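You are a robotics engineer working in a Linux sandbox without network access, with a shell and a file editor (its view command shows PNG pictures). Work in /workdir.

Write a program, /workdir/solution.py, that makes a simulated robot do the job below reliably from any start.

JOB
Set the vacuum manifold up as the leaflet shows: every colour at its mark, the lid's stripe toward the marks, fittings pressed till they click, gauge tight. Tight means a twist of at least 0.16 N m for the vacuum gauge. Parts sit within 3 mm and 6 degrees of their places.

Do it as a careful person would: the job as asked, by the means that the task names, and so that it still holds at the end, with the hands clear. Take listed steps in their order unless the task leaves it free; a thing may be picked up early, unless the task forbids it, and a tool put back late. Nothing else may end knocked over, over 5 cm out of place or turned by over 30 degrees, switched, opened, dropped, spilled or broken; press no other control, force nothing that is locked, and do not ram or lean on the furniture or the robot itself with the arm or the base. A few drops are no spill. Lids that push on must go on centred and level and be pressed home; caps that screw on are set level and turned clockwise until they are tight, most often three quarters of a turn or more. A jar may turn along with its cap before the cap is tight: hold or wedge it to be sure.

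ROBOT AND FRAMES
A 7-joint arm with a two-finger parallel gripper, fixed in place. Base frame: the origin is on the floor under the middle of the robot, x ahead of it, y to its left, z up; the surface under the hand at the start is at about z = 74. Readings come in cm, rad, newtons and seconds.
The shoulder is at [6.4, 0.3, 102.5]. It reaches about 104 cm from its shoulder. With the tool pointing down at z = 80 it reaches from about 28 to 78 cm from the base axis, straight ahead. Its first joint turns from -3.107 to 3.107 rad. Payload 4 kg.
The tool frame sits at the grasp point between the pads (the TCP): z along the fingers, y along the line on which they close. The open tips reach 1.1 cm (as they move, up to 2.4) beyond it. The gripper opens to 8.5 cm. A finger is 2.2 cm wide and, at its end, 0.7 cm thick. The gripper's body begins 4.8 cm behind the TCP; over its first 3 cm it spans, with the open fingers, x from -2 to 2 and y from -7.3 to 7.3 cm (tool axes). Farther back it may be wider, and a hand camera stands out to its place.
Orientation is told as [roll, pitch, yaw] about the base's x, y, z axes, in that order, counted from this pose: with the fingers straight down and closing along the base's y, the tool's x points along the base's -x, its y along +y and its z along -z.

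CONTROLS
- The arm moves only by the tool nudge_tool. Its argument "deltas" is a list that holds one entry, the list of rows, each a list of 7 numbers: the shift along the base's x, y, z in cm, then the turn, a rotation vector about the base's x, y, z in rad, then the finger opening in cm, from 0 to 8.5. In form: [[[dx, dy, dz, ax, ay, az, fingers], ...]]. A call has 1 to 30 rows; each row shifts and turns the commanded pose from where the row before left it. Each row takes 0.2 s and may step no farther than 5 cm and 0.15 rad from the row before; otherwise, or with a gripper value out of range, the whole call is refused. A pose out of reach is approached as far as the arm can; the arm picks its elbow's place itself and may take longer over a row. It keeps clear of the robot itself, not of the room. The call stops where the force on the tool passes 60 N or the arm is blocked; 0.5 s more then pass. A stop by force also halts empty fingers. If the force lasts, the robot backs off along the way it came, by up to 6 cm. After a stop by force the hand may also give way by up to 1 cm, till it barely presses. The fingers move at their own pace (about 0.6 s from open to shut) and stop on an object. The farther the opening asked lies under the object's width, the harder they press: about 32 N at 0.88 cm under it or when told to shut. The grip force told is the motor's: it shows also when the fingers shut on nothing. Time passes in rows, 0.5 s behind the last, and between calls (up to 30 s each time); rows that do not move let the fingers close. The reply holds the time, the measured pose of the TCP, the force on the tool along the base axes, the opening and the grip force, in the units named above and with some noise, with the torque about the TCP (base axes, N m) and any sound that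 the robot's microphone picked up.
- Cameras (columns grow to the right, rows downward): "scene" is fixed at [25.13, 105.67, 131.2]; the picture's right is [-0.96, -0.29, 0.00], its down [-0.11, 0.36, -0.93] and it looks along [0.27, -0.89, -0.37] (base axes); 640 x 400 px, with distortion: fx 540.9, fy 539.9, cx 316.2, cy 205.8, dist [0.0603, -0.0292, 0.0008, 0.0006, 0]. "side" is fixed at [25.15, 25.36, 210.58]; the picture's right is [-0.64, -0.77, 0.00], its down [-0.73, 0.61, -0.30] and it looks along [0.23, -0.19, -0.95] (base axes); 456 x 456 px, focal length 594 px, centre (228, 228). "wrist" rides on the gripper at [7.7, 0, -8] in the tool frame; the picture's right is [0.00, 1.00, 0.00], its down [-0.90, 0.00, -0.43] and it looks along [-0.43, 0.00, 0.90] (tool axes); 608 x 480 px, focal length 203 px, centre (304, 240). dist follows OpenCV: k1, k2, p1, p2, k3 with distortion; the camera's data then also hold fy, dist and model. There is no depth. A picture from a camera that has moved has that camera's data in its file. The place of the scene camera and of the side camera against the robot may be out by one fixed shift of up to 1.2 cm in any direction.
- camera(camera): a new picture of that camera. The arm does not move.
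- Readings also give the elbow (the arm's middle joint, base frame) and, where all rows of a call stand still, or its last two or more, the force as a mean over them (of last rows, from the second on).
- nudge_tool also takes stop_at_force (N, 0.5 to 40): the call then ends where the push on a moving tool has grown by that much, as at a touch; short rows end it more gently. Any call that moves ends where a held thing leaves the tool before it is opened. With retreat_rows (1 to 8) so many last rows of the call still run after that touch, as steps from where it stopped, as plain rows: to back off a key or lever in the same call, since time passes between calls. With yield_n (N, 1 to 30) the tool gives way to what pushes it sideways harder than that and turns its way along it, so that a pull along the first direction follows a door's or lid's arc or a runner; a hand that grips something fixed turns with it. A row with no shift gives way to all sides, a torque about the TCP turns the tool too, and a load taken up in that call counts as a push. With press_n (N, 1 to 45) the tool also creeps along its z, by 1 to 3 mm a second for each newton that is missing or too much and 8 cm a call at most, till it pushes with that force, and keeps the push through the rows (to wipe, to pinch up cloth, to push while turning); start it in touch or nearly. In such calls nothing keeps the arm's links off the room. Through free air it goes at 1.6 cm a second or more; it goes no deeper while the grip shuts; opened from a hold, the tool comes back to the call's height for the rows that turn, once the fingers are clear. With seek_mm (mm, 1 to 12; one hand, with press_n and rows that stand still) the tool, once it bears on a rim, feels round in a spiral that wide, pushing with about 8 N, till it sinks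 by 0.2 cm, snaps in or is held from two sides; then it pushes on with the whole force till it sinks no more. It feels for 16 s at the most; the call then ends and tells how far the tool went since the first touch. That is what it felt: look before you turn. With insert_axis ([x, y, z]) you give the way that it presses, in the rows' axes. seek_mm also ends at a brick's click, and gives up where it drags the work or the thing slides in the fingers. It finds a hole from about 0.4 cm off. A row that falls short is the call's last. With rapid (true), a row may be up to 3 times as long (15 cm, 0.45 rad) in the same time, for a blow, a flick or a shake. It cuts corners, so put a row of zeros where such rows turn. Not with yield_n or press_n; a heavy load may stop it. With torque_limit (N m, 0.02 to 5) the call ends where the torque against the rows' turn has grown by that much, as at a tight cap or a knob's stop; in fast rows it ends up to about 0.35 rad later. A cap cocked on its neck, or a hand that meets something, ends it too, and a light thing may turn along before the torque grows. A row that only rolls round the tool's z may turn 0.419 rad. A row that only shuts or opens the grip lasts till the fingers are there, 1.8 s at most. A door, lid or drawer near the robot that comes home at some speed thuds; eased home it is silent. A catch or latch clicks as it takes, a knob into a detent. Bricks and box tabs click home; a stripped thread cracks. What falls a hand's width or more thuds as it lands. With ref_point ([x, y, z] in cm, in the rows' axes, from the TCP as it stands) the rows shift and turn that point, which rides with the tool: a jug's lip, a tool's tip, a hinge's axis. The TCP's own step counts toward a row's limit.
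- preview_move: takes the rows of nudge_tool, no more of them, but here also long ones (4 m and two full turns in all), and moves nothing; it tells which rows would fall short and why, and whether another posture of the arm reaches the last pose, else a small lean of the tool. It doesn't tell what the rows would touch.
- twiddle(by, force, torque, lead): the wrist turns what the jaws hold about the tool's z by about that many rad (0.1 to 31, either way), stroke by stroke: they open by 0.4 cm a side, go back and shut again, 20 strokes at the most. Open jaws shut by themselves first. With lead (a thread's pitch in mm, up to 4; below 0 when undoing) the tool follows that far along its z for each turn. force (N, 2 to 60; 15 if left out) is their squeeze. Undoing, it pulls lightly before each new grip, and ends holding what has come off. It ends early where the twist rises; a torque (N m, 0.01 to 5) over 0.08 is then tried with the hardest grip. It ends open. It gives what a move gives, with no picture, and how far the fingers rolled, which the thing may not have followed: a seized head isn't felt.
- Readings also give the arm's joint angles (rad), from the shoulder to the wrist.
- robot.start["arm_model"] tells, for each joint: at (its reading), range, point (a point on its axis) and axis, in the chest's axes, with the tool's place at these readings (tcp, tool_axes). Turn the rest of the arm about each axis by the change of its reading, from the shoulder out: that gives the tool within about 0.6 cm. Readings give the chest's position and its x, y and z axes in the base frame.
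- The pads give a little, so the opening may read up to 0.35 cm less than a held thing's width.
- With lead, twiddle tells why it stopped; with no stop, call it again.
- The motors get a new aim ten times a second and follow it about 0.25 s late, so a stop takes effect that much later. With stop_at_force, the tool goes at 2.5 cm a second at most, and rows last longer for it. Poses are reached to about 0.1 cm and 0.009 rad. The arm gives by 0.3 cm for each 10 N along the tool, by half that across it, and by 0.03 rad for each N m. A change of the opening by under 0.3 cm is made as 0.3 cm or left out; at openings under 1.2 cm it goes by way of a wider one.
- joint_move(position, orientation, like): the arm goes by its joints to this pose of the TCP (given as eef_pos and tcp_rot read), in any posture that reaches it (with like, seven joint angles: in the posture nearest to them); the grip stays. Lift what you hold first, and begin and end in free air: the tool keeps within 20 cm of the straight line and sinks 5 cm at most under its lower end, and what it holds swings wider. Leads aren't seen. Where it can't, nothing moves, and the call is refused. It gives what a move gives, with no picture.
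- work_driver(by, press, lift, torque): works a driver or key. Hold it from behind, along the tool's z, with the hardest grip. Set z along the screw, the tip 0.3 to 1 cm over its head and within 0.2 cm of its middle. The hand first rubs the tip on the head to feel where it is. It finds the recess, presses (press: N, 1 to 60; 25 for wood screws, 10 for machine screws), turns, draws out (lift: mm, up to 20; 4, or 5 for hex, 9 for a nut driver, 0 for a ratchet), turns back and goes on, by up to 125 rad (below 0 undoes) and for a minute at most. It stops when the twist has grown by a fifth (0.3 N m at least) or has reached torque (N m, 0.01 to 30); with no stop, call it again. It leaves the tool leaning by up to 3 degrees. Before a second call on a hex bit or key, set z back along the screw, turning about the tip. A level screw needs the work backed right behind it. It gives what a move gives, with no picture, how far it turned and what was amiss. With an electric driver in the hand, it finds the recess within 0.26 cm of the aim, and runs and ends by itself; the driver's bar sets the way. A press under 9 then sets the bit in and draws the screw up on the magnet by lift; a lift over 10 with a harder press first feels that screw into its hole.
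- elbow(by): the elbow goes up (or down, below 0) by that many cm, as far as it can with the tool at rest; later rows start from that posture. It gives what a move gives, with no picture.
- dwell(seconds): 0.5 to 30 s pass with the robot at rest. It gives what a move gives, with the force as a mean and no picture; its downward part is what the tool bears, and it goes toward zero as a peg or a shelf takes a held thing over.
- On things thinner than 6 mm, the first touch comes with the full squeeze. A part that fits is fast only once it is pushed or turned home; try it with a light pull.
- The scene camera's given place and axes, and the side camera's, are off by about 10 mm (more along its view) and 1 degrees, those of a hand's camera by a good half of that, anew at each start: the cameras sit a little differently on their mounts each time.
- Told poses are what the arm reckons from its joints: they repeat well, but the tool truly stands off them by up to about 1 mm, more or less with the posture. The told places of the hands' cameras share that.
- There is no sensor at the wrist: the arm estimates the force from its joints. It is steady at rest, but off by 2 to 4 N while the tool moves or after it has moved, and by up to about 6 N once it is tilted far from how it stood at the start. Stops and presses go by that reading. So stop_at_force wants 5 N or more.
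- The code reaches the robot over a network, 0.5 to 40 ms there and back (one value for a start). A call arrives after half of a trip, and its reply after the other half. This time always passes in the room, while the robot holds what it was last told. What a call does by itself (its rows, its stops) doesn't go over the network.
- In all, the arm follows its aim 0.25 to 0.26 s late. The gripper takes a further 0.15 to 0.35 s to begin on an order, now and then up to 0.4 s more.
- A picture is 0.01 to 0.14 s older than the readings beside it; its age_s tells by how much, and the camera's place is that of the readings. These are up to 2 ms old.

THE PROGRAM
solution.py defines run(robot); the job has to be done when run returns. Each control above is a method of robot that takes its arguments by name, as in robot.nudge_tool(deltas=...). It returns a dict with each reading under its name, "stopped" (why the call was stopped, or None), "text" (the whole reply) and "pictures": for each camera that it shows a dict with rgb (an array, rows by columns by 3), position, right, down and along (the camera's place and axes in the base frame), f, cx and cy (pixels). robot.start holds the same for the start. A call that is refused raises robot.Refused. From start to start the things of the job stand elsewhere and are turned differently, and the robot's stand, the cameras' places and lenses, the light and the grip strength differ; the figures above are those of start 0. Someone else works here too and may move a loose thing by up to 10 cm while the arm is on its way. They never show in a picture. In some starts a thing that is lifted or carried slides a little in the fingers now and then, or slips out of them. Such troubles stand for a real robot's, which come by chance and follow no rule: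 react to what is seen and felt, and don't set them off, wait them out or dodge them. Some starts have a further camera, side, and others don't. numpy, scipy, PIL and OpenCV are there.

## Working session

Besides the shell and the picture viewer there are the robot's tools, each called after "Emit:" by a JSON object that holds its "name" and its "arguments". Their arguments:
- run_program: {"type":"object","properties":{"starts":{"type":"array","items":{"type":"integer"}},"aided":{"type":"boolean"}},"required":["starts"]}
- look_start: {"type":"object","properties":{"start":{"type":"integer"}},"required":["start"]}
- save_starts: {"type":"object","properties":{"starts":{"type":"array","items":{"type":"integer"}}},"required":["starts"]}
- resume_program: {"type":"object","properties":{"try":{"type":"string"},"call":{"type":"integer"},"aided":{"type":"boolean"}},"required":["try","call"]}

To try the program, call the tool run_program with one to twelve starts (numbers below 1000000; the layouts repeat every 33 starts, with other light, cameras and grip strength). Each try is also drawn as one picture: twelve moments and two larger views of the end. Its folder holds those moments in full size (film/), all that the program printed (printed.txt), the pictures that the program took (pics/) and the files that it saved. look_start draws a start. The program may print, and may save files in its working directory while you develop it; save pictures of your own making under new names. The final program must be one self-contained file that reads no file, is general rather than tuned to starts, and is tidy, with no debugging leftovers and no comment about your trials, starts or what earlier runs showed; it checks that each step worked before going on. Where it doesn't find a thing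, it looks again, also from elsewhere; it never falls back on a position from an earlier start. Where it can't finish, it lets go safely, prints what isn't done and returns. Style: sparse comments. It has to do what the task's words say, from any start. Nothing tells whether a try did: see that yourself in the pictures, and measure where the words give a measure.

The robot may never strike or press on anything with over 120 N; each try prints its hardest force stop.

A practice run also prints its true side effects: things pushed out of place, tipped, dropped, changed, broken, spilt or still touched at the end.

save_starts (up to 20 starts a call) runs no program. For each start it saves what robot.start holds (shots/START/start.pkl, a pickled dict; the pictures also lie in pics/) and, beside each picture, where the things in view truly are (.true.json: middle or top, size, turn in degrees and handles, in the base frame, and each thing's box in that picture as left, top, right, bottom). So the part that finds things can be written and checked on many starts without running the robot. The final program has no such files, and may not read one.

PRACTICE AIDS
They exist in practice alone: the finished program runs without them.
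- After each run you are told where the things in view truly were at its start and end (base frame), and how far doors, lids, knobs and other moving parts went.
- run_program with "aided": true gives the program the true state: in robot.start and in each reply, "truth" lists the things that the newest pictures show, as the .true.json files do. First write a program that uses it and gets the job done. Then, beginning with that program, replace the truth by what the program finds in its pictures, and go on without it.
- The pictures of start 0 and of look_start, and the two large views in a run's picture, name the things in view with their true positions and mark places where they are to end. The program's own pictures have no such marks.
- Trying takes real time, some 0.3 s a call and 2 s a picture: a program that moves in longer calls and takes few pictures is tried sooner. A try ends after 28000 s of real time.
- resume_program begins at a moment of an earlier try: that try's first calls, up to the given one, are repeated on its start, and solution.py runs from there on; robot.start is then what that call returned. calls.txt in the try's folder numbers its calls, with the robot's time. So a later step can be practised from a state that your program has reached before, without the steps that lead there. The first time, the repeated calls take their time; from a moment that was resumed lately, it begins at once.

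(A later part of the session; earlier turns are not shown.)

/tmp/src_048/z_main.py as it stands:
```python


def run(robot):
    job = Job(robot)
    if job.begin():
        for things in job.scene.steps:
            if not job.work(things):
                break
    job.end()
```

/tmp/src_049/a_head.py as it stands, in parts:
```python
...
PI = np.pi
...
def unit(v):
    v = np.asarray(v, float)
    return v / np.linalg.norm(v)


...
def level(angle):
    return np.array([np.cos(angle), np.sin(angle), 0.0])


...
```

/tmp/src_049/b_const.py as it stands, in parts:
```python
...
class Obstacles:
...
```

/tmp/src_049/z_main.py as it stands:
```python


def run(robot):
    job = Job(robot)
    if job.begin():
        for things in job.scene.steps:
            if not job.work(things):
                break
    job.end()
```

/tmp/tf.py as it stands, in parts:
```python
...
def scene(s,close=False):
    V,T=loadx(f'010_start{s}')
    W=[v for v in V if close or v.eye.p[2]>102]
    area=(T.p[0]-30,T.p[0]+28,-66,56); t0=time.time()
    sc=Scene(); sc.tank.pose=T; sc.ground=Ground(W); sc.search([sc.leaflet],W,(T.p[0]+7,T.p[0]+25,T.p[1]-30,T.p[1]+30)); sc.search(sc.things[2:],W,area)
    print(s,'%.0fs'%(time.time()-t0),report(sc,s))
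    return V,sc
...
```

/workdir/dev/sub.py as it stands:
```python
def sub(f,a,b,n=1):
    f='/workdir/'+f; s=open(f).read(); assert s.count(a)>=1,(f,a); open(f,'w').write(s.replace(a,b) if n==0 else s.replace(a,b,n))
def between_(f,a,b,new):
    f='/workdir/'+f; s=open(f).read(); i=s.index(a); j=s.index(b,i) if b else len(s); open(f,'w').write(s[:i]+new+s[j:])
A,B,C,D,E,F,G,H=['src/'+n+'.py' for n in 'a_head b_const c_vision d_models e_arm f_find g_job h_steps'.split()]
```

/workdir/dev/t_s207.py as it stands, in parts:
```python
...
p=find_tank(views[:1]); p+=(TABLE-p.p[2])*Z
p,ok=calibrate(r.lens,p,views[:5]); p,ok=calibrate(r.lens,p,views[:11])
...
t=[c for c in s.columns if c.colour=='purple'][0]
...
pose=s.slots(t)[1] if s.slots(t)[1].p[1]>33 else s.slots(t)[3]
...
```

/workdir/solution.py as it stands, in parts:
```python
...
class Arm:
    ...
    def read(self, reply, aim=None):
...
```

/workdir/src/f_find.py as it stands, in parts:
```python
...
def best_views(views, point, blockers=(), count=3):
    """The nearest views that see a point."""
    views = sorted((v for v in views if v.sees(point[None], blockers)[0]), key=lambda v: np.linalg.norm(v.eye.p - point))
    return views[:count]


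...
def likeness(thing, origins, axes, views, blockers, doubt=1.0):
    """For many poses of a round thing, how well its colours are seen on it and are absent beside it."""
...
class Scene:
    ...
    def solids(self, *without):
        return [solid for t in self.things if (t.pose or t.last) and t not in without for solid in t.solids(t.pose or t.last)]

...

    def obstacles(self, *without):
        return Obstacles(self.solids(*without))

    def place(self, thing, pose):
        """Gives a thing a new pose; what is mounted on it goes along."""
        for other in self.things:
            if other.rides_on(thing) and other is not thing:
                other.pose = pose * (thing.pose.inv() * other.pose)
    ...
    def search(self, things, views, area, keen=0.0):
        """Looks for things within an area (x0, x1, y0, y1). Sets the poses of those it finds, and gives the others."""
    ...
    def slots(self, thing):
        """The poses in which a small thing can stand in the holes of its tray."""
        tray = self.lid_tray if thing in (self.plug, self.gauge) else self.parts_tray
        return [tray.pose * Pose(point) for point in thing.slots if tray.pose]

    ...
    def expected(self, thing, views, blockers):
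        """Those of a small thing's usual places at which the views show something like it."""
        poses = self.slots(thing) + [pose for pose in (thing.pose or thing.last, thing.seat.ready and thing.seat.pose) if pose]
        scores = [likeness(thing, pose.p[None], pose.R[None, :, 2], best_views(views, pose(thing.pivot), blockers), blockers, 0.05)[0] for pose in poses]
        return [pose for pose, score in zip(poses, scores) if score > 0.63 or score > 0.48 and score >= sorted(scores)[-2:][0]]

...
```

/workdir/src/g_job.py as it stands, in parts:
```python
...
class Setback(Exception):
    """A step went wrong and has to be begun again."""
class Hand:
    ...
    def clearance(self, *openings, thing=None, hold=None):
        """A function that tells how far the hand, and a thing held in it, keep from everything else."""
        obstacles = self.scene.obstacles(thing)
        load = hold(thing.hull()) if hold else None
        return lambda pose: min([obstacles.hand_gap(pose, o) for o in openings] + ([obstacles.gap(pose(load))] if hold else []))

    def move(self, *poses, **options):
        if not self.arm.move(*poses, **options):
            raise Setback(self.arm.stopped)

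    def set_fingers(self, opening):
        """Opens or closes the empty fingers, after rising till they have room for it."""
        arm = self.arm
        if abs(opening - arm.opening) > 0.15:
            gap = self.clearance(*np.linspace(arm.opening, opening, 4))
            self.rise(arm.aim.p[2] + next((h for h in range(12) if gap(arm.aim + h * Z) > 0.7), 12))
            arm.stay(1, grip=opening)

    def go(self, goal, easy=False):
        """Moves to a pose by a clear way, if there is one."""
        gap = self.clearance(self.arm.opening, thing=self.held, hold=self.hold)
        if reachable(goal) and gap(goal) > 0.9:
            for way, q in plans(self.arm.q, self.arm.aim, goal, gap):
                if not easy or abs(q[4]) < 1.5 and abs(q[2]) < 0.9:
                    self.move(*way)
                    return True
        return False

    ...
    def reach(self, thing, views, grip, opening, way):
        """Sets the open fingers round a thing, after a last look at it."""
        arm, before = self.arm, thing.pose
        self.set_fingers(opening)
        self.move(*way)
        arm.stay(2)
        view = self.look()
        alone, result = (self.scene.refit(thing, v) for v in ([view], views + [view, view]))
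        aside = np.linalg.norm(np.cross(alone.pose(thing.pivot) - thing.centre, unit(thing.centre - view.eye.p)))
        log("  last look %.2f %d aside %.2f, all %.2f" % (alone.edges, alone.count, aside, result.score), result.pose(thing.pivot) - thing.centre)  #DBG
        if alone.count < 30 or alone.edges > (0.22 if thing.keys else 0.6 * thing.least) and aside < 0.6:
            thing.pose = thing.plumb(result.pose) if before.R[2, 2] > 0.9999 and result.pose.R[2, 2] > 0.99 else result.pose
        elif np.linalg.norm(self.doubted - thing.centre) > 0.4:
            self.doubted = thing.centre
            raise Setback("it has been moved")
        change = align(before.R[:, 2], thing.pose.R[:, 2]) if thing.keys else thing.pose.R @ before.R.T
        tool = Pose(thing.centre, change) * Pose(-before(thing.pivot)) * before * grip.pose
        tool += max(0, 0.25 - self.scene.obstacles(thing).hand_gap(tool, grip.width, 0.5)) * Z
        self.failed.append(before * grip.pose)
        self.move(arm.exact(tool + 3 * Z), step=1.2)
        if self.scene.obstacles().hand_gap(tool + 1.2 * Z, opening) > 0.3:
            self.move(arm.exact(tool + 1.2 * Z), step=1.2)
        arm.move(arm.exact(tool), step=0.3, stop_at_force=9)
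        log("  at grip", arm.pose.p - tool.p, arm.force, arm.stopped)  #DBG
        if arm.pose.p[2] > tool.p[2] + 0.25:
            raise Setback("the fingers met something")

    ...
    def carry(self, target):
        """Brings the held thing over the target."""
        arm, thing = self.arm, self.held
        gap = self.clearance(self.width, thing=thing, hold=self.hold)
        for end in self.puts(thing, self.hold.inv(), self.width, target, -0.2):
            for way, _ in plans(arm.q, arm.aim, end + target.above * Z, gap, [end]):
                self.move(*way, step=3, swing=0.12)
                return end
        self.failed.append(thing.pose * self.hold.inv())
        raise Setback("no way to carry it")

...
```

View /workdir/v/a.png

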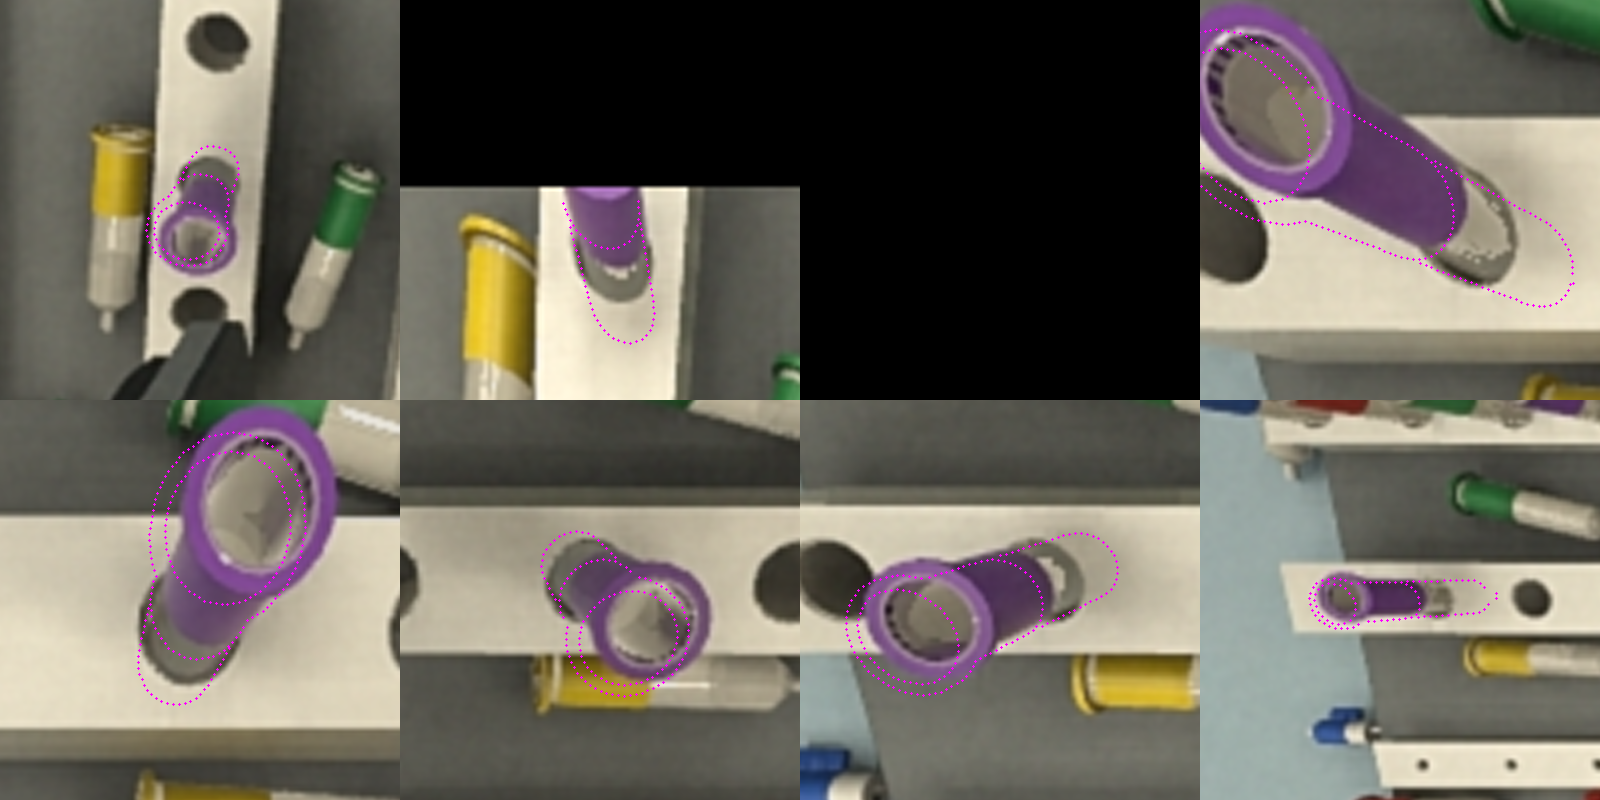

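```bash
cd /workdir/dev; python3 - <<'E'
from sub import *
sub(F,'''        scores = [likeness(thing, pose.p[None], pose.R[None, :, 2], best_views(views, pose(thing.pivot), blockers), blockers, 0.05)[0] for pose in poses]
''','''        leans = np.array([Z] + [unit(Z + 0.08 * level(a)) for a in np.arange(6) * PI / 3])
        scores = [likeness(thing, pose(0 * leans), leans @ pose.R.T, best_views(views, pose(thing.pivot), blockers), blockers, 0.05).max() for pose in poses]
''')
sub(F,'''    def obstacles(self, *without):
        return Obstacles(self.solids(*without))
''','''    def obstacles(self, *without):
        return Obstacles(self.solids(*without))

    def unseen(self):
        """Stand-ins for a column that has not been found, as it may stand in any hole of its bar."""
        return next(([solid for slot in self.slots(t) for solid in t.solids(slot)] for t in self.columns if not (t.pose or t.last)), [])
''')
sub(G,'''        obstacles = self.scene.obstacles(thing)
        load = hold''','''        obstacles = Obstacles(self.scene.solids(thing) + self.scene.unseen())
        load = hold''')
sub(G,'''    def set_fingers(self, opening):''','''    def travel(self, way, **options):
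        """Moves through free air."""
        self.move(*way, **options)
        if np.linalg.norm(self.arm.force) > 16:
            raise Setback("the hand has met something")

    def set_fingers(self, opening):''')
sub(G,'''                    self.move(*way)
                    return True''','''                    self.travel(way)
                    return True''')
sub(G,'''        self.set_fingers(opening)
        self.move(*way)
''','''        self.set_fingers(opening)
        self.travel(way)
''')
sub(G,"self.move(*way, step=3, swing=0.12)","self.travel(way, step=3, swing=0.12)")
sub(H,"                self.move(*way)\n","                self.travel(way)\n")
E
python3 t_s207.py | grep -i "purple\|^\[" | cut -c1-250 | head -5; cat reg.sh; grep -n "red stopcock trouble" ../runs/049_start207/log.txt; awk '$1>=760 && $1<=860' ../runs/049_start207/log.txt | grep -v "  look\|sight\|refit\|  push\|hover" | cut -c1-170 | head -50; ls ../runs/049_start207/state*; python3 - <<'E'
import glob,re,json,numpy as np
for d in sorted(glob.glob('/workdir/runs/04[0-9]*')):
    try: L=open(d+'/replies.txt').readlines()
    except: continue
    out=[]
    for a in L:
        m=re.search(r'force: (\[.*?\])',a)
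        if m and 'nudge_tool {}' in a and int(a.split()[3])>2:
            f=np.linalg.norm(json.loads(m.group(1)))
            if f>12: out.append((a.split()[0],a.split()[3],round(f)))
    if out: print(d[14:],out)
E
```

```text
FITS purple [[([42, 40, 76], '0.30 0.81 0.43'), ([41, 42, 76], '0.22 0.75 0.30'), ([54, 35, 80], '0.57 0.80 0.57')], [([41, 41, 76], '0.75 0.87 0.77'), ([54, 35, 80], '0.19 0.77 0.30'), ([41, 41, 76], '0.48 0.86 0.59')]]
[]
purple tube [61.7  26.32 75.39] [ 0. -0.  1.]
purple column [53.7  34.89 75.41] [ 0.04 -0.08  1.  ]
purple stopcock [41.82 42.6  75.66] [-0.47 -0.88 -0.  ]
#!/bin/bash
(python3 sv.py 026_start{4,5,7,9} > /tmp/r1.txt 2>&1) & 
python3 tf.py c 0 2 12 15 22 25 28 31 > /tmp/r2.txt 2>&1; wait; cat /tmp/r1.txt /tmp/r2.txt | cut -c1-200
611: 743  1334 red stopcock trouble 0.2
632: 774  1389 red stopcock trouble 0.4
644: 798  1441 red stopcock trouble 0.6
895:1180  1931 red stopcock trouble 1.8
943:1255  2054 red stopcock trouble 3.0
974:1301  2152 red stopcock trouble 4.2
981:1322  2218 red stopcock trouble 5.4
 760  1372   last look 0.63 64 aside 0.39, all 0.55 [ 0. -0.  0.]
 763  1375   at grip [-0.02  0.04 -0.04] [ 2.3 -3.4  0.9] None
 764  1376   shut 1.20 of 1.15 33.5 [ 2.4 -5.7  1.9] None
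 767  1378   hold firm 0.44 40 [ 0.12  0.08 -0.    0.   -0.    0.   -0.06  0.   -0.    0.53] slid 0.55 [ 0.26  0.07 -0.01  0.    0.03  0.01 -0.02  0.   -0.    0.08]
 774  1389 red stopcock trouble 0.4
 780  1406   at [51.32 32.26 75.66] [ 0.14 -0.99 -0.  ] yaw 8.2 seat [63.5   6.17 85.49]
 780  1406   grip cost 3.25 open 4.35 lean 0 [-1.12  1.56  1.56] axis [-0.13 -0.99  0.  ] tried 1
 785  1421   last look 0.81 62 aside 0.15, all 0.79 [-0.01 -0.01  0.  ]
 788  1424   at grip [ 0.    0.03 -0.01] [ 2.3 -3.   2.1] None
 789  1426   shut 3.25 of 3.25 34.0 [ 2.4 -2.8  2. ] None
 798  1441 red stopcock trouble 0.6
 803  1447   at [50.78 10.35 75.1 ] [-0.21  0.98 -0.02] yaw -167.5 seat [63.5   6.17 85.49]
 803  1447   grip cost 0.90 open 2.25 lean 66 [-0.78  1.34  4.3 ] axis [-0.42 -0.   -0.91] tried 1
 807  1452   last look 0.73 59 aside 0.31, all 0.50 [-0.08  0.01  0.08]
 810  1456   at grip [ 0.02  0.09 -0.01] [ 2.7 -6.5  0.6] None
 811  1457   shut 1.04 of 1.15 33.6 [ 3.9 -4.9  1.3] None
 814  1459   hold firm 0.61 30 [-0.03  0.04 -0.   -0.   -0.   -0.    0.    0.    0.   -0.06] slid 0.63 [-0.07  0.04 -0.   -0.    0.03 -0.   -0.    0.    0.   -0.06]
 816  1465   hold firm 0.63 29 [-0.01 -0.   -0.    0.    0.   -0.    0.01 -0.    0.   -0.18] slid 0.61 [-0.03 -0.01 -0.    0.    0.02 -0.    0.01 -0.    0.   -0.16]
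 818  1466   over [-0.09 -0.1   1.2 ] tilt [ 0.2 -0.3] F [2.1 0.1 0.9]
 819  1468   tap [-0.04 -0.06  0.84] tilt [ 0.2 -0.2] F [ 2.7 -2.5  0.8] True
 822  1472   tap [0.03 0.1  0.91] tilt [ 0.2 -0.2] F [ 2.7 -0.9  2. ] True
 825  1475   tap [0.1  0.   0.84] tilt [ 0.2 -0.2] F [ 3.2 -1.2  0.8] True
 828  1479   tap [-0.1  -0.14  0.85] tilt [ 0.2 -0.2] F [ 0.6 -0.1  4. ] True
 831  1482   tap [-0.13  0.11  0.85] tilt [ 0.  -0.7] F [2.  0.4 2.4] True
 834  1486   tap [-0.23 -0.53  0.85] tilt [ 0.2 -0.2] F [ 2.1 -0.7  3.8] True
 835  1487   HEARD thud
 835  1487   SETBACK stopped in row 4: the held thing left the tool; the commanded pose is now the measured one
 837  1490 blue stopcock trouble 1.8
 842  1494   searched ['red stopcock'] missing ['red stopcock']
 842  1494   at [63.41 -7.17 85.69] [-0.04  0.01  1.  ] yaw -179.8 seat [63.08 -7.13 85.49]
 846  1499   last look 0.48 52 aside 0.27, all 0.42 [ 0.03  0.02 -0.09]
 849  1502   at grip [ 0.05  0.02 -0.01] [ 1.9 -2.7  2.2] None
 850  1502   wing -179.2 (was -179.4) score 0.95 0 [-0.26  0.01 -4.79]
 853  1505   wing -179.4 (was -179.2) score 0.96 0 [-0.07 -0.09 -4.91]
 856  1508   shut 1.04 of 1.15 33.9 [ 1.6 -1.6  1.5] None
 856  1508   turn -1.5 rel 22.6
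 857  1509   turn -0.1 rel 24.0
 858  1509   turned wing 5.7 score 0.91
../runs/049_start207/state_1047.pkl
../runs/049_start207/state_1129.pkl
../runs/049_start207/state_1228.pkl
../runs/049_start207/state_126.pkl
../runs/049_start207/state_1301.pkl
../runs/049_start207/state_1342.pkl
../runs/049_start207/state_1413.pkl
../runs/049_start207/state_1540.pkl
../runs/049_start207/state_157.pkl
../runs/049_start207/state_1651.pkl
../runs/049_start207/state_1738.pkl
../runs/049_start207/state_1742.pkl
../runs/049_start207/state_212.pkl
../runs/049_start207/state_343.pkl
../runs/049_start207/state_35.pkl
../runs/049_start207/state_376.pkl
../runs/049_start207/state_408.pkl
../runs/049_start207/state_443.pkl
../runs/049_start207/state_546.pkl
../runs/049_start207/state_93.pkl
049_start207 [('215', '4', 34)]
```

```bash
cd /workdir/dev; cat mk.sh; cat final.sh; wc -l ../src/*.py; ./mk.sh 123456; wc -l ../solution.py; python3 -c "import ast;ast.parse(open('/workdir/solution.py').read())"; cat /workdir/sm.sh; ls /workdir/runs | tail -20
```

```text
#!/bin/bash
# mk.sh UPTO [resume state]
cd /workdir/dev; R=None; [ -n "$2" ] && R="'$(ls /workdir/runs/$2*/state_$3.pkl)'"
(cat ../src/[a-y]_*.py; echo "UPTO=$1; RESUME=$R"; cat z_dbg.py ${RUN:-z_run.py}) > /workdir/solution.py; python3 -m py_compile /workdir/solution.py
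#!/bin/bash
cd /workdir; cat src/[a-y]_*.py src/z_main.py | grep -v '#DBG' | python3 -c "
import sys,re
s=sys.stdin.read()
s=re.sub(r'\n\n+(\n    def )',r'\n\1',s); s=re.sub(r'\n{4,}','\n\n\n',s)
open('${1:-solution.py}','w').write(s.rstrip('\n')+'\n')"
python3 -m py_compile ${1:-solution.py}; wc ${1:-solution.py}
    88 ../src/a_head.py
   110 ../src/b_const.py
   301 ../src/c_vision.py
   397 ../src/d_models.py
   196 ../src/e_arm.py
   512 ../src/f_find.py
   469 ../src/g_job.py
   570 ../src/h_steps.py
     9 ../src/z_main.py
  2652 total
2699 ../solution.py
#!/bin/bash
# sm.sh RUNPREFIX : one line per start
for d in $(ls -d /workdir/runs/$1* | sort -V); do echo "$(basename $d): $(grep -h 'MARK\|SETBACK\|missing \[.*\]$\|HEARD\|Error' $d/log.txt | grep -v searched | cut -c12- | sed -E 's/MARK (.*) True real [0-9]+/+\1/; s/MARK (.*) False real [0-9]+/FAIL(\1)/; s/MARK survey real/S/; s/  SETBACK /!/; s/; the commanded.*//; s/stopped in row [0-9]+: //; s/  HEARD /~/; s/(red|yellow|green|blue|purple) (t|s|c)(ube|topcock|olumn)/\1\U\2/g; s/ellow|reen|lue|urple//g' | uniq -c | sed -E 's/^ *1 //; s/^ *([0-9]+) /\1x/' | tr '\n' ' ') [$(grep MARK $d/log.txt | tail -1 | awk '{print $NF}')s]"; done
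046_start57
046_start60
046_start62
046_start63
046_start65
047_start52
048_start200
048_start203
048_start205
048_start207
048_start213
048_start220
048_start229
049_start203
049_start207
049_start210
049_start211
049_start223
049_start224
049_start226
```

Emit:
{"name": "run_program", "arguments": {"starts": [240,257,232,234,239,247,251]}}

```text
start 240: the program ran to its end; ended at 2462 s after 1474 calls; force stops 0; side effects: none; picture: runs/050_start240/film.png
truly, at the start (base frame, cm): manifold tank middle [61.7, -0.2, 79.1], turned -92.0 degrees; collection rack middle [65.5, -29.1, 79.0], turned -81.0 degrees; manifold lid middle [55.0, -30.6, 76.4], turned -96.0 degrees; red collection tube middle [61.7, 34.7, 79.2], turned -90.0 degrees; yellow collection tube middle [61.7, 22.1, 79.2], turned -90.0 degrees; green collection tube middle [61.7, 30.5, 79.2], turned -90.0 degrees; blue collection tube middle [61.7, 38.9, 79.2], turned -90.0 degrees; purple collection tube middle [61.7, 26.3, 79.2], turned -90.0 degrees; red stopcock middle [43.3, 31.2, 75.6], turned 16.0 degrees; red filter column middle [43.1, 39.0, 75.8], turned 0.0 degrees; yellow stopcock middle [38.7, 21.3, 74.5], turned -180.0 degrees; yellow filter column middle [50.7, 31.9, 75.9], turned 169.0 degrees; green stopcock middle [49.0, 24.2, 75.6], turned 58.0 degrees; green filter column middle [57.4, 31.4, 75.9], turned 174.0 degrees; blanking plug middle [37.6, -21.4, 74.6], turned -137.0 degrees; blue stopcock middle [47.2, 44.2, 74.5], turned -2.0 degrees
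truly, at the end (base frame, cm): manifold tank middle [61.7, -0.2, 79.1], turned -92.0 degrees; collection rack middle [62.1, 2.9, 79.3], turned 88.0 degrees; manifold lid middle [62.0, 3.0, 84.9], turned -92.0 degrees; red collection tube middle [62.4, 11.2, 79.5], turned -122.0 degrees; yellow collection tube middle [62.3, 7.8, 79.5], turned 58.0 degrees; green collection tube middle [62.2, 4.6, 79.5], turned 178.0 degrees; blue collection tube middle [62.0, -2.0, 79.5], turned 102.0 degrees; purple collection tube middle [61.9, -5.2, 79.5], turned 132.0 degrees; red stopcock middle [62.1, 11.2, 87.1], turned -92.0 degrees; red filter column middle [62.4, 11.2, 91.4], turned -104.0 degrees; yellow stopcock middle [62.0, 7.9, 87.1], turned -93.0 degrees; yellow filter column middle [62.2, 7.9, 91.4], turned -167.0 degrees; green stopcock middle [61.8, 4.6, 87.1], turned -93.0 degrees; green filter column middle [62.1, 4.6, 91.4], turned 122.0 degrees; blanking plug middle [62.0, 1.3, 86.7], turned 139.0 degrees; blue stopcock middle [61.6, -2.0, 87.1], turned -91.0 degrees
The manifold is set up.

start 257: the program ran to its end; ended at 1884 s after 1129 calls; force stops 0; side effects: none; picture: runs/050_start257/film.png
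truly, at the start (base frame, cm): manifold tank middle [65.6, -14.4, 79.1], turned -106.0 degrees; collection rack middle [73.5, -52.6, 78.9], turned -54.0 degrees; manifold lid middle [58.1, -47.4, 76.4], turned -91.0 degrees; red collection tube middle [66.7, 19.7, 79.2], turned -90.0 degrees; yellow collection tube middle [66.7, 7.1, 79.2], turned -90.0 degrees; green collection tube middle [66.7, 15.5, 79.2], turned -90.0 degrees; blue collection tube middle [66.7, 23.9, 79.2], turned -90.0 degrees; purple collection tube middle [66.7, 11.3, 79.2], turned -90.0 degrees; red stopcock middle [61.8, 26.2, 75.6], turned -165.0 degrees; red filter column middle [43.3, 14.1, 75.2], turned -97.0 degrees; yellow stopcock middle [45.1, 20.7, 75.3], turned -150.0 degrees; yellow filter column middle [53.9, 26.5, 75.8], turned 153.0 degrees; green stopcock middle [44.4, 25.7, 74.8], turned -163.0 degrees; green filter column middle [54.4, 9.3, 75.9], turned 161.0 degrees; blanking plug middle [48.5, -25.3, 74.6], turned -142.0 degrees; blue stopcock middle [56.0, 14.8, 75.7], turned -43.0 degrees
truly, at the end (base frame, cm): manifold tank middle [65.6, -14.4, 79.1], turned -106.0 degrees; collection rack middle [66.9, -11.5, 79.3], turned 74.0 degrees; manifold lid middle [66.7, -11.5, 84.9], turned -106.0 degrees; red collection tube middle [69.2, -3.6, 79.5], turned 74.0 degrees; yellow collection tube middle [68.3, -6.7, 79.5], turned 104.0 degrees; green collection tube middle [67.3, -9.9, 79.5], turned 164.0 degrees; blue collection tube middle [65.6, -16.2, 79.5], turned 104.0 degrees; purple collection tube middle [64.6, -19.4, 79.5], turned 29.0 degrees; red stopcock middle [68.7, -3.5, 87.1], turned -106.0 degrees; red filter column middle [69.0, -3.6, 91.4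], turned -30.0 degrees; yellow stopcock middle [67.8, -6.7, 87.1], turned -106.0 degrees; yellow filter column middle [68.1, -6.7, 91.4], turned 57.0 degrees; green stopcock middle [66.9, -9.8, 87.1], turned -105.0 degrees; green filter column middle [67.2, -9.9, 91.4], turned 95.0 degrees; blanking plug middle [66.3, -13.1, 86.7], turned 130.0 degrees; blue stopcock middle [65.1, -16.2, 87.1], turned -107.0 degrees
The manifold is set up.

start 232: the program ran to its end; ended at 1867 s after 1148 calls; force stops 0; side effects: none; picture: runs/050_start232/film.png
truly, at the start (base frame, cm): manifold tank middle [68.4, -10.3, 79.1], turned -92.0 degrees; collection rack middle [81.5, -45.6, 78.8], turned -32.0 degrees; manifold lid middle [64.0, -41.2, 76.4], turned -88.0 degrees; red collection tube middle [71.7, 24.7, 79.2], turned -90.0 degrees; yellow collection tube middle [71.7, 12.1, 79.2], turned -90.0 degrees; green collection tube middle [71.7, 20.5, 79.2], turned -90.0 degrees; blue collection tube middle [71.7, 28.9, 79.2], turned -90.0 degrees; purple collection tube middle [71.7, 16.3, 79.2], turned -90.0 degrees; red stopcock middle [55.4, 12.1, 77.1], turned -90.0 degrees; red filter column middle [47.8, 21.0, 74.8], turned -157.0 degrees; yellow stopcock middle [58.7, 23.9, 75.6], turned -70.0 degrees; yellow filter column middle [60.4, 14.2, 75.9], turned -20.0 degrees; green stopcock middle [69.2, 24.2, 75.6], turned -2.0 degrees; green filter column middle [48.8, 13.3, 75.2], turned -179.0 degrees; blanking plug middle [47.7, -30.3, 74.6], turned 74.0 degrees; blue stopcock middle [53.5, 24.5, 75.6], turned 13.0 degrees
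truly, at the end (base frame, cm): manifold tank middle [68.4, -10.3, 79.1], turned -93.0 degrees; collection rack middle [68.9, -7.1, 79.3], turned 87.0 degrees; manifold lid middle [68.8, -7.2, 84.9], turned -93.0 degrees; red collection tube middle [69.3, 1.1, 79.5], turned 42.0 degrees; yellow collection tube middle [69.2, -2.1, 79.5], turned -137.0 degrees; green collection tube middle [69.0, -5.5, 79.5], turned -2.0 degrees; blue collection tube middle [68.8, -12.1, 79.5], turned -48.0 degrees; purple collection tube middle [68.6, -15.4, 79.5], turned 42.0 degrees; red stopcock middle [68.9, 1.1, 87.1], turned -93.0 degrees; red filter column middle [69.2, 1.1, 91.4], turned 55.0 degrees; yellow stopcock middle [68.7, -2.2, 87.1], turned -92.0 degrees; yellow filter column middle [69.0, -2.2, 91.4], turned -133.0 degrees; green stopcock middle [68.6, -5.5, 87.1], turned -93.0 degrees; green filter column middle [68.9, -5.5, 91.4], turned 120.0 degrees; blanking plug middle [68.7, -8.8, 86.7], turned -172.0 degrees; blue stopcock middle [68.3, -12.1, 87.1], turned -93.0 degrees
The manifold is set up.

start 234: the program ran to its end; ended at 2107 s after 1280 calls; force stops 0; side effects: none; picture: runs/050_start234/film.png
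truly, at the start (base frame, cm): manifold tank middle [54.2, -15.3, 79.1], turned -85.0 degrees; collection rack middle [67.3, -49.8, 78.8], turned 136.0 degrees; manifold lid middle [51.4, -47.1, 76.4], turned -87.0 degrees; red collection tube middle [56.7, 19.7, 79.2], turned -90.0 degrees; yellow collection tube middle [56.7, 7.1, 79.2], turned -90.0 degrees; green collection tube middle [56.7, 15.5, 79.2], turned -90.0 degrees; blue collection tube middle [56.7, 23.9, 79.2], turned -90.0 degrees; purple collection tube middle [56.7, 11.3, 79.2], turned -90.0 degrees; red stopcock middle [53.0, 26.0, 75.6], turned 13.0 degrees; red filter column middle [44.9, 20.4, 75.9], turned 173.0 degrees; yellow stopcock middle [38.0, 21.0, 75.6], turned 27.0 degrees; yellow filter column middle [33.1, 14.2, 75.1], turned -49.0 degrees; green stopcock middle [52.5, 22.5, 75.6], turned 168.0 degrees; green filter column middle [37.6, 25.6, 75.8], turned 134.0 degrees; blanking plug middle [35.6, -30.1, 74.6], turned 131.0 degrees; blue stopcock middle [43.8, 11.4, 75.6], turned -132.0 degrees
truly, at the end (base frame, cm): manifold tank middle [54.3, -15.4, 79.1], turned -85.0 degrees; collection rack middle [54.3, -12.2, 79.3], turned -84.0 degrees; manifold lid middle [54.2, -12.2, 84.9], turned -85.0 degrees; red collection tube middle [53.6, -4.0, 79.5], turned 95.0 degrees; yellow collection tube middle [53.8, -7.3, 79.5], turned -54.0 degrees; green collection tube middle [54.1, -10.5, 79.5], turned -175.0 degrees; blue collection tube middle [54.8, -17.1, 79.5], turned 111.0 degrees; purple collection tube middle [55.2, -20.4, 79.5], turned 141.0 degrees; red stopcock middle [53.1, -4.0, 87.1], turned -84.0 degrees; red filter column middle [53.4, -4.0, 91.4], turned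 -39.0 degrees; yellow stopcock middle [53.4, -7.3, 87.1], turned -84.0 degrees; yellow filter column middle [53.7, -7.3, 91.4], turned -102.0 degrees; green stopcock middle [53.8, -10.6, 87.1], turned -85.0 degrees; green filter column middle [54.0, -10.6, 91.4], turned -80.0 degrees; blanking plug middle [54.4, -13.8, 86.7], turned -138.0 degrees; blue stopcock middle [54.4, -17.2, 87.1], turned -84.0 degrees
The manifold is set up.

start 239: the program ran to its end; ended at 1986 s after 1195 calls; force stops 0; side effects: none; picture: runs/050_start239/film.png
truly, at the start (base frame, cm): manifold tank middle [61.0, -10.9, 79.1], turned -83.0 degrees; collection rack middle [65.6, -41.1, 79.0], turned -95.0 degrees; manifold lid middle [52.7, -43.1, 76.4], turned -87.0 degrees; red collection tube middle [61.7, 24.7, 79.2], turned -90.0 degrees; yellow collection tube middle [61.7, 12.1, 79.2], turned -90.0 degrees; green collection tube middle [61.7, 20.5, 79.2], turned -90.0 degrees; blue collection tube middle [61.7, 28.9, 79.2], turned -91.0 degrees; purple collection tube middle [61.7, 16.3, 79.2], turned -90.0 degrees; red stopcock middle [42.8, 22.0, 75.6], turned 2.0 degrees; red filter column middle [37.7, 31.5, 74.8], turned 176.0 degrees; yellow stopcock middle [37.1, 13.2, 74.5], turned 25.0 degrees; yellow filter column middle [43.4, 34.4, 75.2], turned 134.0 degrees; green stopcock middle [43.4, 27.0, 75.7], turned -28.0 degrees; green filter column middle [57.8, 32.1, 75.8], turned 143.0 degrees; blanking plug middle [45.0, -32.0, 75.7], turned -145.0 degrees; blue stopcock middle [38.0, 27.1, 74.6], turned -10.0 degrees
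truly, at the end (base frame, cm): manifold tank middle [61.0, -10.9, 79.1], turned -83.0 degrees; collection rack middle [61.0, -7.6, 79.3], turned -83.0 degrees; manifold lid middle [60.9, -7.7, 84.9], turned -83.0 degrees; red collection tube middle [60.1, 0.6, 79.5], turned -128.0 degrees; yellow collection tube middle [60.5, -2.8, 79.5], turned -53.0 degrees; green collection tube middle [60.9, -6.0, 79.5], turned -173.0 degrees; blue collection tube middle [61.8, -12.5, 79.5], turned 81.0 degrees; purple collection tube middle [62.1, -15.7, 79.5], turned 97.0 degrees; red stopcock middle [59.6, 0.5, 87.1], turned -83.0 degrees; red filter column middle [59.9, 0.5, 91.4], turned -170.0 degrees; yellow stopcock middle [60.0, -2.8, 87.1], turned -83.0 degrees; yellow filter column middle [60.3, -2.8, 91.4], turned -24.0 degrees; green stopcock middle [60.4, -6.1, 87.1], turned -84.0 degrees; green filter column middle [60.7, -6.0, 91.4], turned -91.0 degrees; blanking plug middle [61.1, -9.3, 86.7], turned -125.0 degrees; blue stopcock middle [61.2, -12.6, 87.1], turned -82.0 degrees
The manifold is set up.

start 247: the program ran to its end; ended at 1761 s after 1097 calls; force stops 0; side effects: none; picture: runs/050_start247/film.png
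truly, at the start (base frame, cm): manifold tank middle [68.1, -3.9, 79.1], turned -89.0 degrees; collection rack middle [76.9, -41.0, 79.0], turned -133.0 degrees; manifold lid middle [63.7, -36.5, 76.4], turned -90.0 degrees; red collection tube middle [71.7, 29.7, 79.2], turned -90.0 degrees; yellow collection tube middle [71.7, 17.1, 79.2], turned -90.0 degrees; green collection tube middle [71.7, 25.5, 79.2], turned -90.0 degrees; blue collection tube middle [71.7, 33.9, 79.2], turned -90.0 degrees; purple collection tube middle [71.7, 21.3, 79.2], turned -90.0 degrees; red stopcock middle [50.9, 19.7, 75.6], turned 134.0 degrees; red filter column middle [53.4, 33.0, 75.9], turned 12.0 degrees; yellow stopcock middle [68.5, 32.4, 75.6], turned 169.0 degrees; yellow filter column middle [59.5, 22.2, 75.9], turned -11.0 degrees; green stopcock middle [68.2, 17.9, 75.6], turned 11.0 degrees; green filter column middle [68.6, 39.4, 75.2], turned 32.0 degrees; blanking plug middle [51.2, -20.4, 74.6], turned 0.0 degrees; blue stopcock middle [58.5, 30.6, 75.6], turned 151.0 degrees
truly, at the end (base frame, cm): manifold tank middle [68.1, -3.9, 79.1], turned -89.0 degrees; collection rack middle [68.5, -0.7, 79.3], turned -89.0 degrees; manifold lid middle [68.3, -0.8, 84.9], turned -89.0 degrees; red collection tube middle [68.3, 7.5, 79.5], turned -44.0 degrees; yellow collection tube middle [68.4, 4.2, 79.5], turned -59.0 degrees; green collection tube middle [68.4, 1.0, 79.5], turned 1.0 degrees; blue collection tube middle [68.6, -5.7, 79.5], turned -74.0 degrees; purple collection tube middle [68.7, -9.0, 79.5], turned 136.0 degrees; red stopcock middle [67.9, 7.5, 87.1], turned -89.0 degrees; red filter column middle [68.1, 7.5, 91.4], turned 68.0 degrees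; yellow stopcock middle [67.9, 4.2, 87.1], turned -88.0 degrees; yellow filter column middle [68.2, 4.2, 91.4], turned -163.0 degrees; green stopcock middle [68.0, 0.9, 87.1], turned -88.0 degrees; green filter column middle [68.3, 0.9, 91.4], turned -8.0 degrees; blanking plug middle [68.3, -2.4, 86.7], turned -164.0 degrees; blue stopcock middle [68.1, -5.7, 87.1], turned -90.0 degrees
The manifold is set up.

start 251: the program ran to its end; ended at 1957 s after 1174 calls; force stops 0; side effects: none; picture: runs/050_start251/film.png
truly, at the start (base frame, cm): manifold tank middle [65.7, -6.7, 79.1], turned -91.0 degrees; collection rack middle [76.7, -37.0, 78.7], turned -155.0 degrees; manifold lid middle [59.2, -36.9, 76.4], turned -90.0 degrees; red collection tube middle [66.9, 30.0, 79.2], turned -92.0 degrees; yellow collection tube middle [66.4, 17.4, 79.2], turned -92.0 degrees; green collection tube middle [66.8, 25.8, 79.2], turned -92.0 degrees; blue collection tube middle [67.1, 34.2, 79.2], turned -92.0 degrees; purple collection tube middle [66.6, 21.6, 79.2], turned -92.0 degrees; red stopcock middle [45.0, 30.6, 74.9], turned 18.0 degrees; red filter column middle [62.4, 24.1, 75.9], turned -170.0 degrees; yellow stopcock middle [53.3, 35.4, 75.6], turned 169.0 degrees; yellow filter column middle [42.5, 37.6, 74.8], turned -170.0 degrees; green stopcock middle [46.4, 25.0, 75.6], turned -97.0 degrees; green filter column middle [53.1, 18.8, 75.9], turned 165.0 degrees; blanking plug middle [55.1, -18.1, 74.6], turned 38.0 degrees; blue stopcock middle [54.2, 29.1, 75.6], turned -55.0 degrees
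truly, at the end (base frame, cm): manifold tank middle [65.8, -6.8, 79.1], turned -91.0 degrees; collection rack middle [66.1, -3.6, 79.3], turned -91.0 degrees; manifold lid middle [66.1, -3.6, 84.9], turned -90.0 degrees; red collection tube middle [66.1, 4.6, 79.5], turned -45.0 degrees; yellow collection tube middle [66.1, 1.4, 79.5], turned -136.0 degrees; green collection tube middle [66.1, -1.8, 79.5], turned 179.0 degrees; blue collection tube middle [66.1, -8.5, 79.5], turned 89.0 degrees; purple collection tube middle [65.9, -11.7, 79.5], turned 44.0 degrees; red stopcock middle [65.8, 4.7, 87.1], turned -91.0 degrees; red filter column middle [66.1, 4.7, 91.4], turned 115.0 degrees; yellow stopcock middle [65.8, 1.4, 87.1], turned -90.0 degrees; yellow filter column middle [66.1, 1.4, 91.4], turned 157.0 degrees; green stopcock middle [65.8, -1.9, 87.1], turned -91.0 degrees; green filter column middle [66.1, -1.9, 91.4], turned 47.0 degrees; blanking plug middle [66.0, -5.2, 86.7], turned 163.0 degrees; blue stopcock middle [65.7, -8.5, 87.1], turned -92.0 degrees
The manifold is set up.
```

```bash
cd /workdir; ./sm.sh 050; cp -r src /tmp/src_050; cp solution.py /tmp/sol_050_dev.py; dev/final.sh /tmp/final.py; python3 -m pyflakes /tmp/final.py 2>&1 | head; grep -n '#' /tmp/final.py | head -50
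```

```text
050_start232: S 166 missing ['bS'] +gauge +rack +redT +yT +gT +bT +pT +lid ~snap +redS ~snap +pS ~snap +plug ~snap +gS ~snap +bS ~snap +yS ~snap +redC ~snap +yC ~snap +gC ~snap +bC ~snap +pC MARK end real 2027  [2027s]
050_start234: S 171 missing [] +gauge +rack +redT +yT +gT +bT +pT +lid ~snap +plug ~snap +redS ~snap +yS !no way to carry it ~snap +bS ~snap +pS ~snap +gS !the held thing left the tool ~snap +yC ~snap +gC ~snap +pC ~snap +bC !the held thing left the tool ~snap +redC MARK end real 2248  [2248s]
050_start239: S 168 missing ['gauge'] +gauge +rack +redT +yT +gT +bT +pT +lid ~snap +yS !no way to carry it ~snap +plug ~snap +redS ~snap +gS ~snap +pS ~snap +bS ~snap +redC !the held thing left the tool ~snap +gC ~snap +bC ~snap +pC ~snap +yC MARK end real 2242  [2242s]
050_start240: S 168 missing [] +gauge +rack +redT +yT +gT +bT +pT +lid ~snap +bS ~snap +pS !it does not go in ~snap +redS ~snap +yS !no way to carry it ~snap +gS ~snap +plug ~snap +pC ~snap +redC ~snap +yC ~snap +gC !the force on the tool changed by as much as was asked ~snap +bC MARK end real 2660  [2660s]
050_start247: S 170 missing ['bC'] +gauge +rack +redT +yT +gT +bT +pT +lid ~snap +redS ~snap +bS ~snap +pS ~snap +plug ~snap +yS ~snap +gS ~snap +yC ~snap +bC ~snap +pC ~snap +redC !it slides in the fingers !no grip ~snap +gC MARK end real 2019  [2019s]
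050_start251: S 161 missing [] +gauge +rack +redT +yT +gT +bT +pT +lid ~snap +gS ~snap +pS ~snap +plug ~snap +redS ~snap +yS ~snap +bS ~snap +yC ~snap +pC ~snap +redC ~snap +gC ~snap +bC MARK end real 2195  [2195s]
050_start257: S 168 missing [] +gauge +rack +redT +yT +gT +bT +pT +lid ~snap +redS ~snap +yS ~snap +plug ~snap +gS ~snap +pS ~snap +bS ~snap +redC ~snap +yC ~snap +gC ~snap +pC ~snap +bC MARK end real 2013  [2013s]
  2608  17371 135664 /tmp/final.py
python3.13: No module named pyflakes
89:# ---------------------------------------------------------------- the hand (tool frame, cm)
92:GIVE = 0.2  # floors count as this much lower, so that a finger may come nearer to them than to other things
199:# ---------------------------------------------------------------- pictures and model fitting
498:# ---------------------------------------------------------------- the things (cm; round parts: origin at the tip, z to the top)
506:FACET = PI / 4  # a stopcock's head has eight sides, with a corner over the wing
629:    slope = 0.0  # of the axis, when it lies on a level floor
633:        self.last = None  # where it was before it went missing
895:# ---------------------------------------------------------------- the arm
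1090:# ---------------------------------------------------------------- finding things
1440:        self.seen = Pose()  # the parent as seen from just over the seat, in its own frame
1598:# ---------------------------------------------------------------- the job
1602:MARGIN = 0.18  # that the fingers keep from other things
1604:FORK = 0.6  # the fingers' opening for pushing
2395:        # the wing holds the head off the middle of the hole
```

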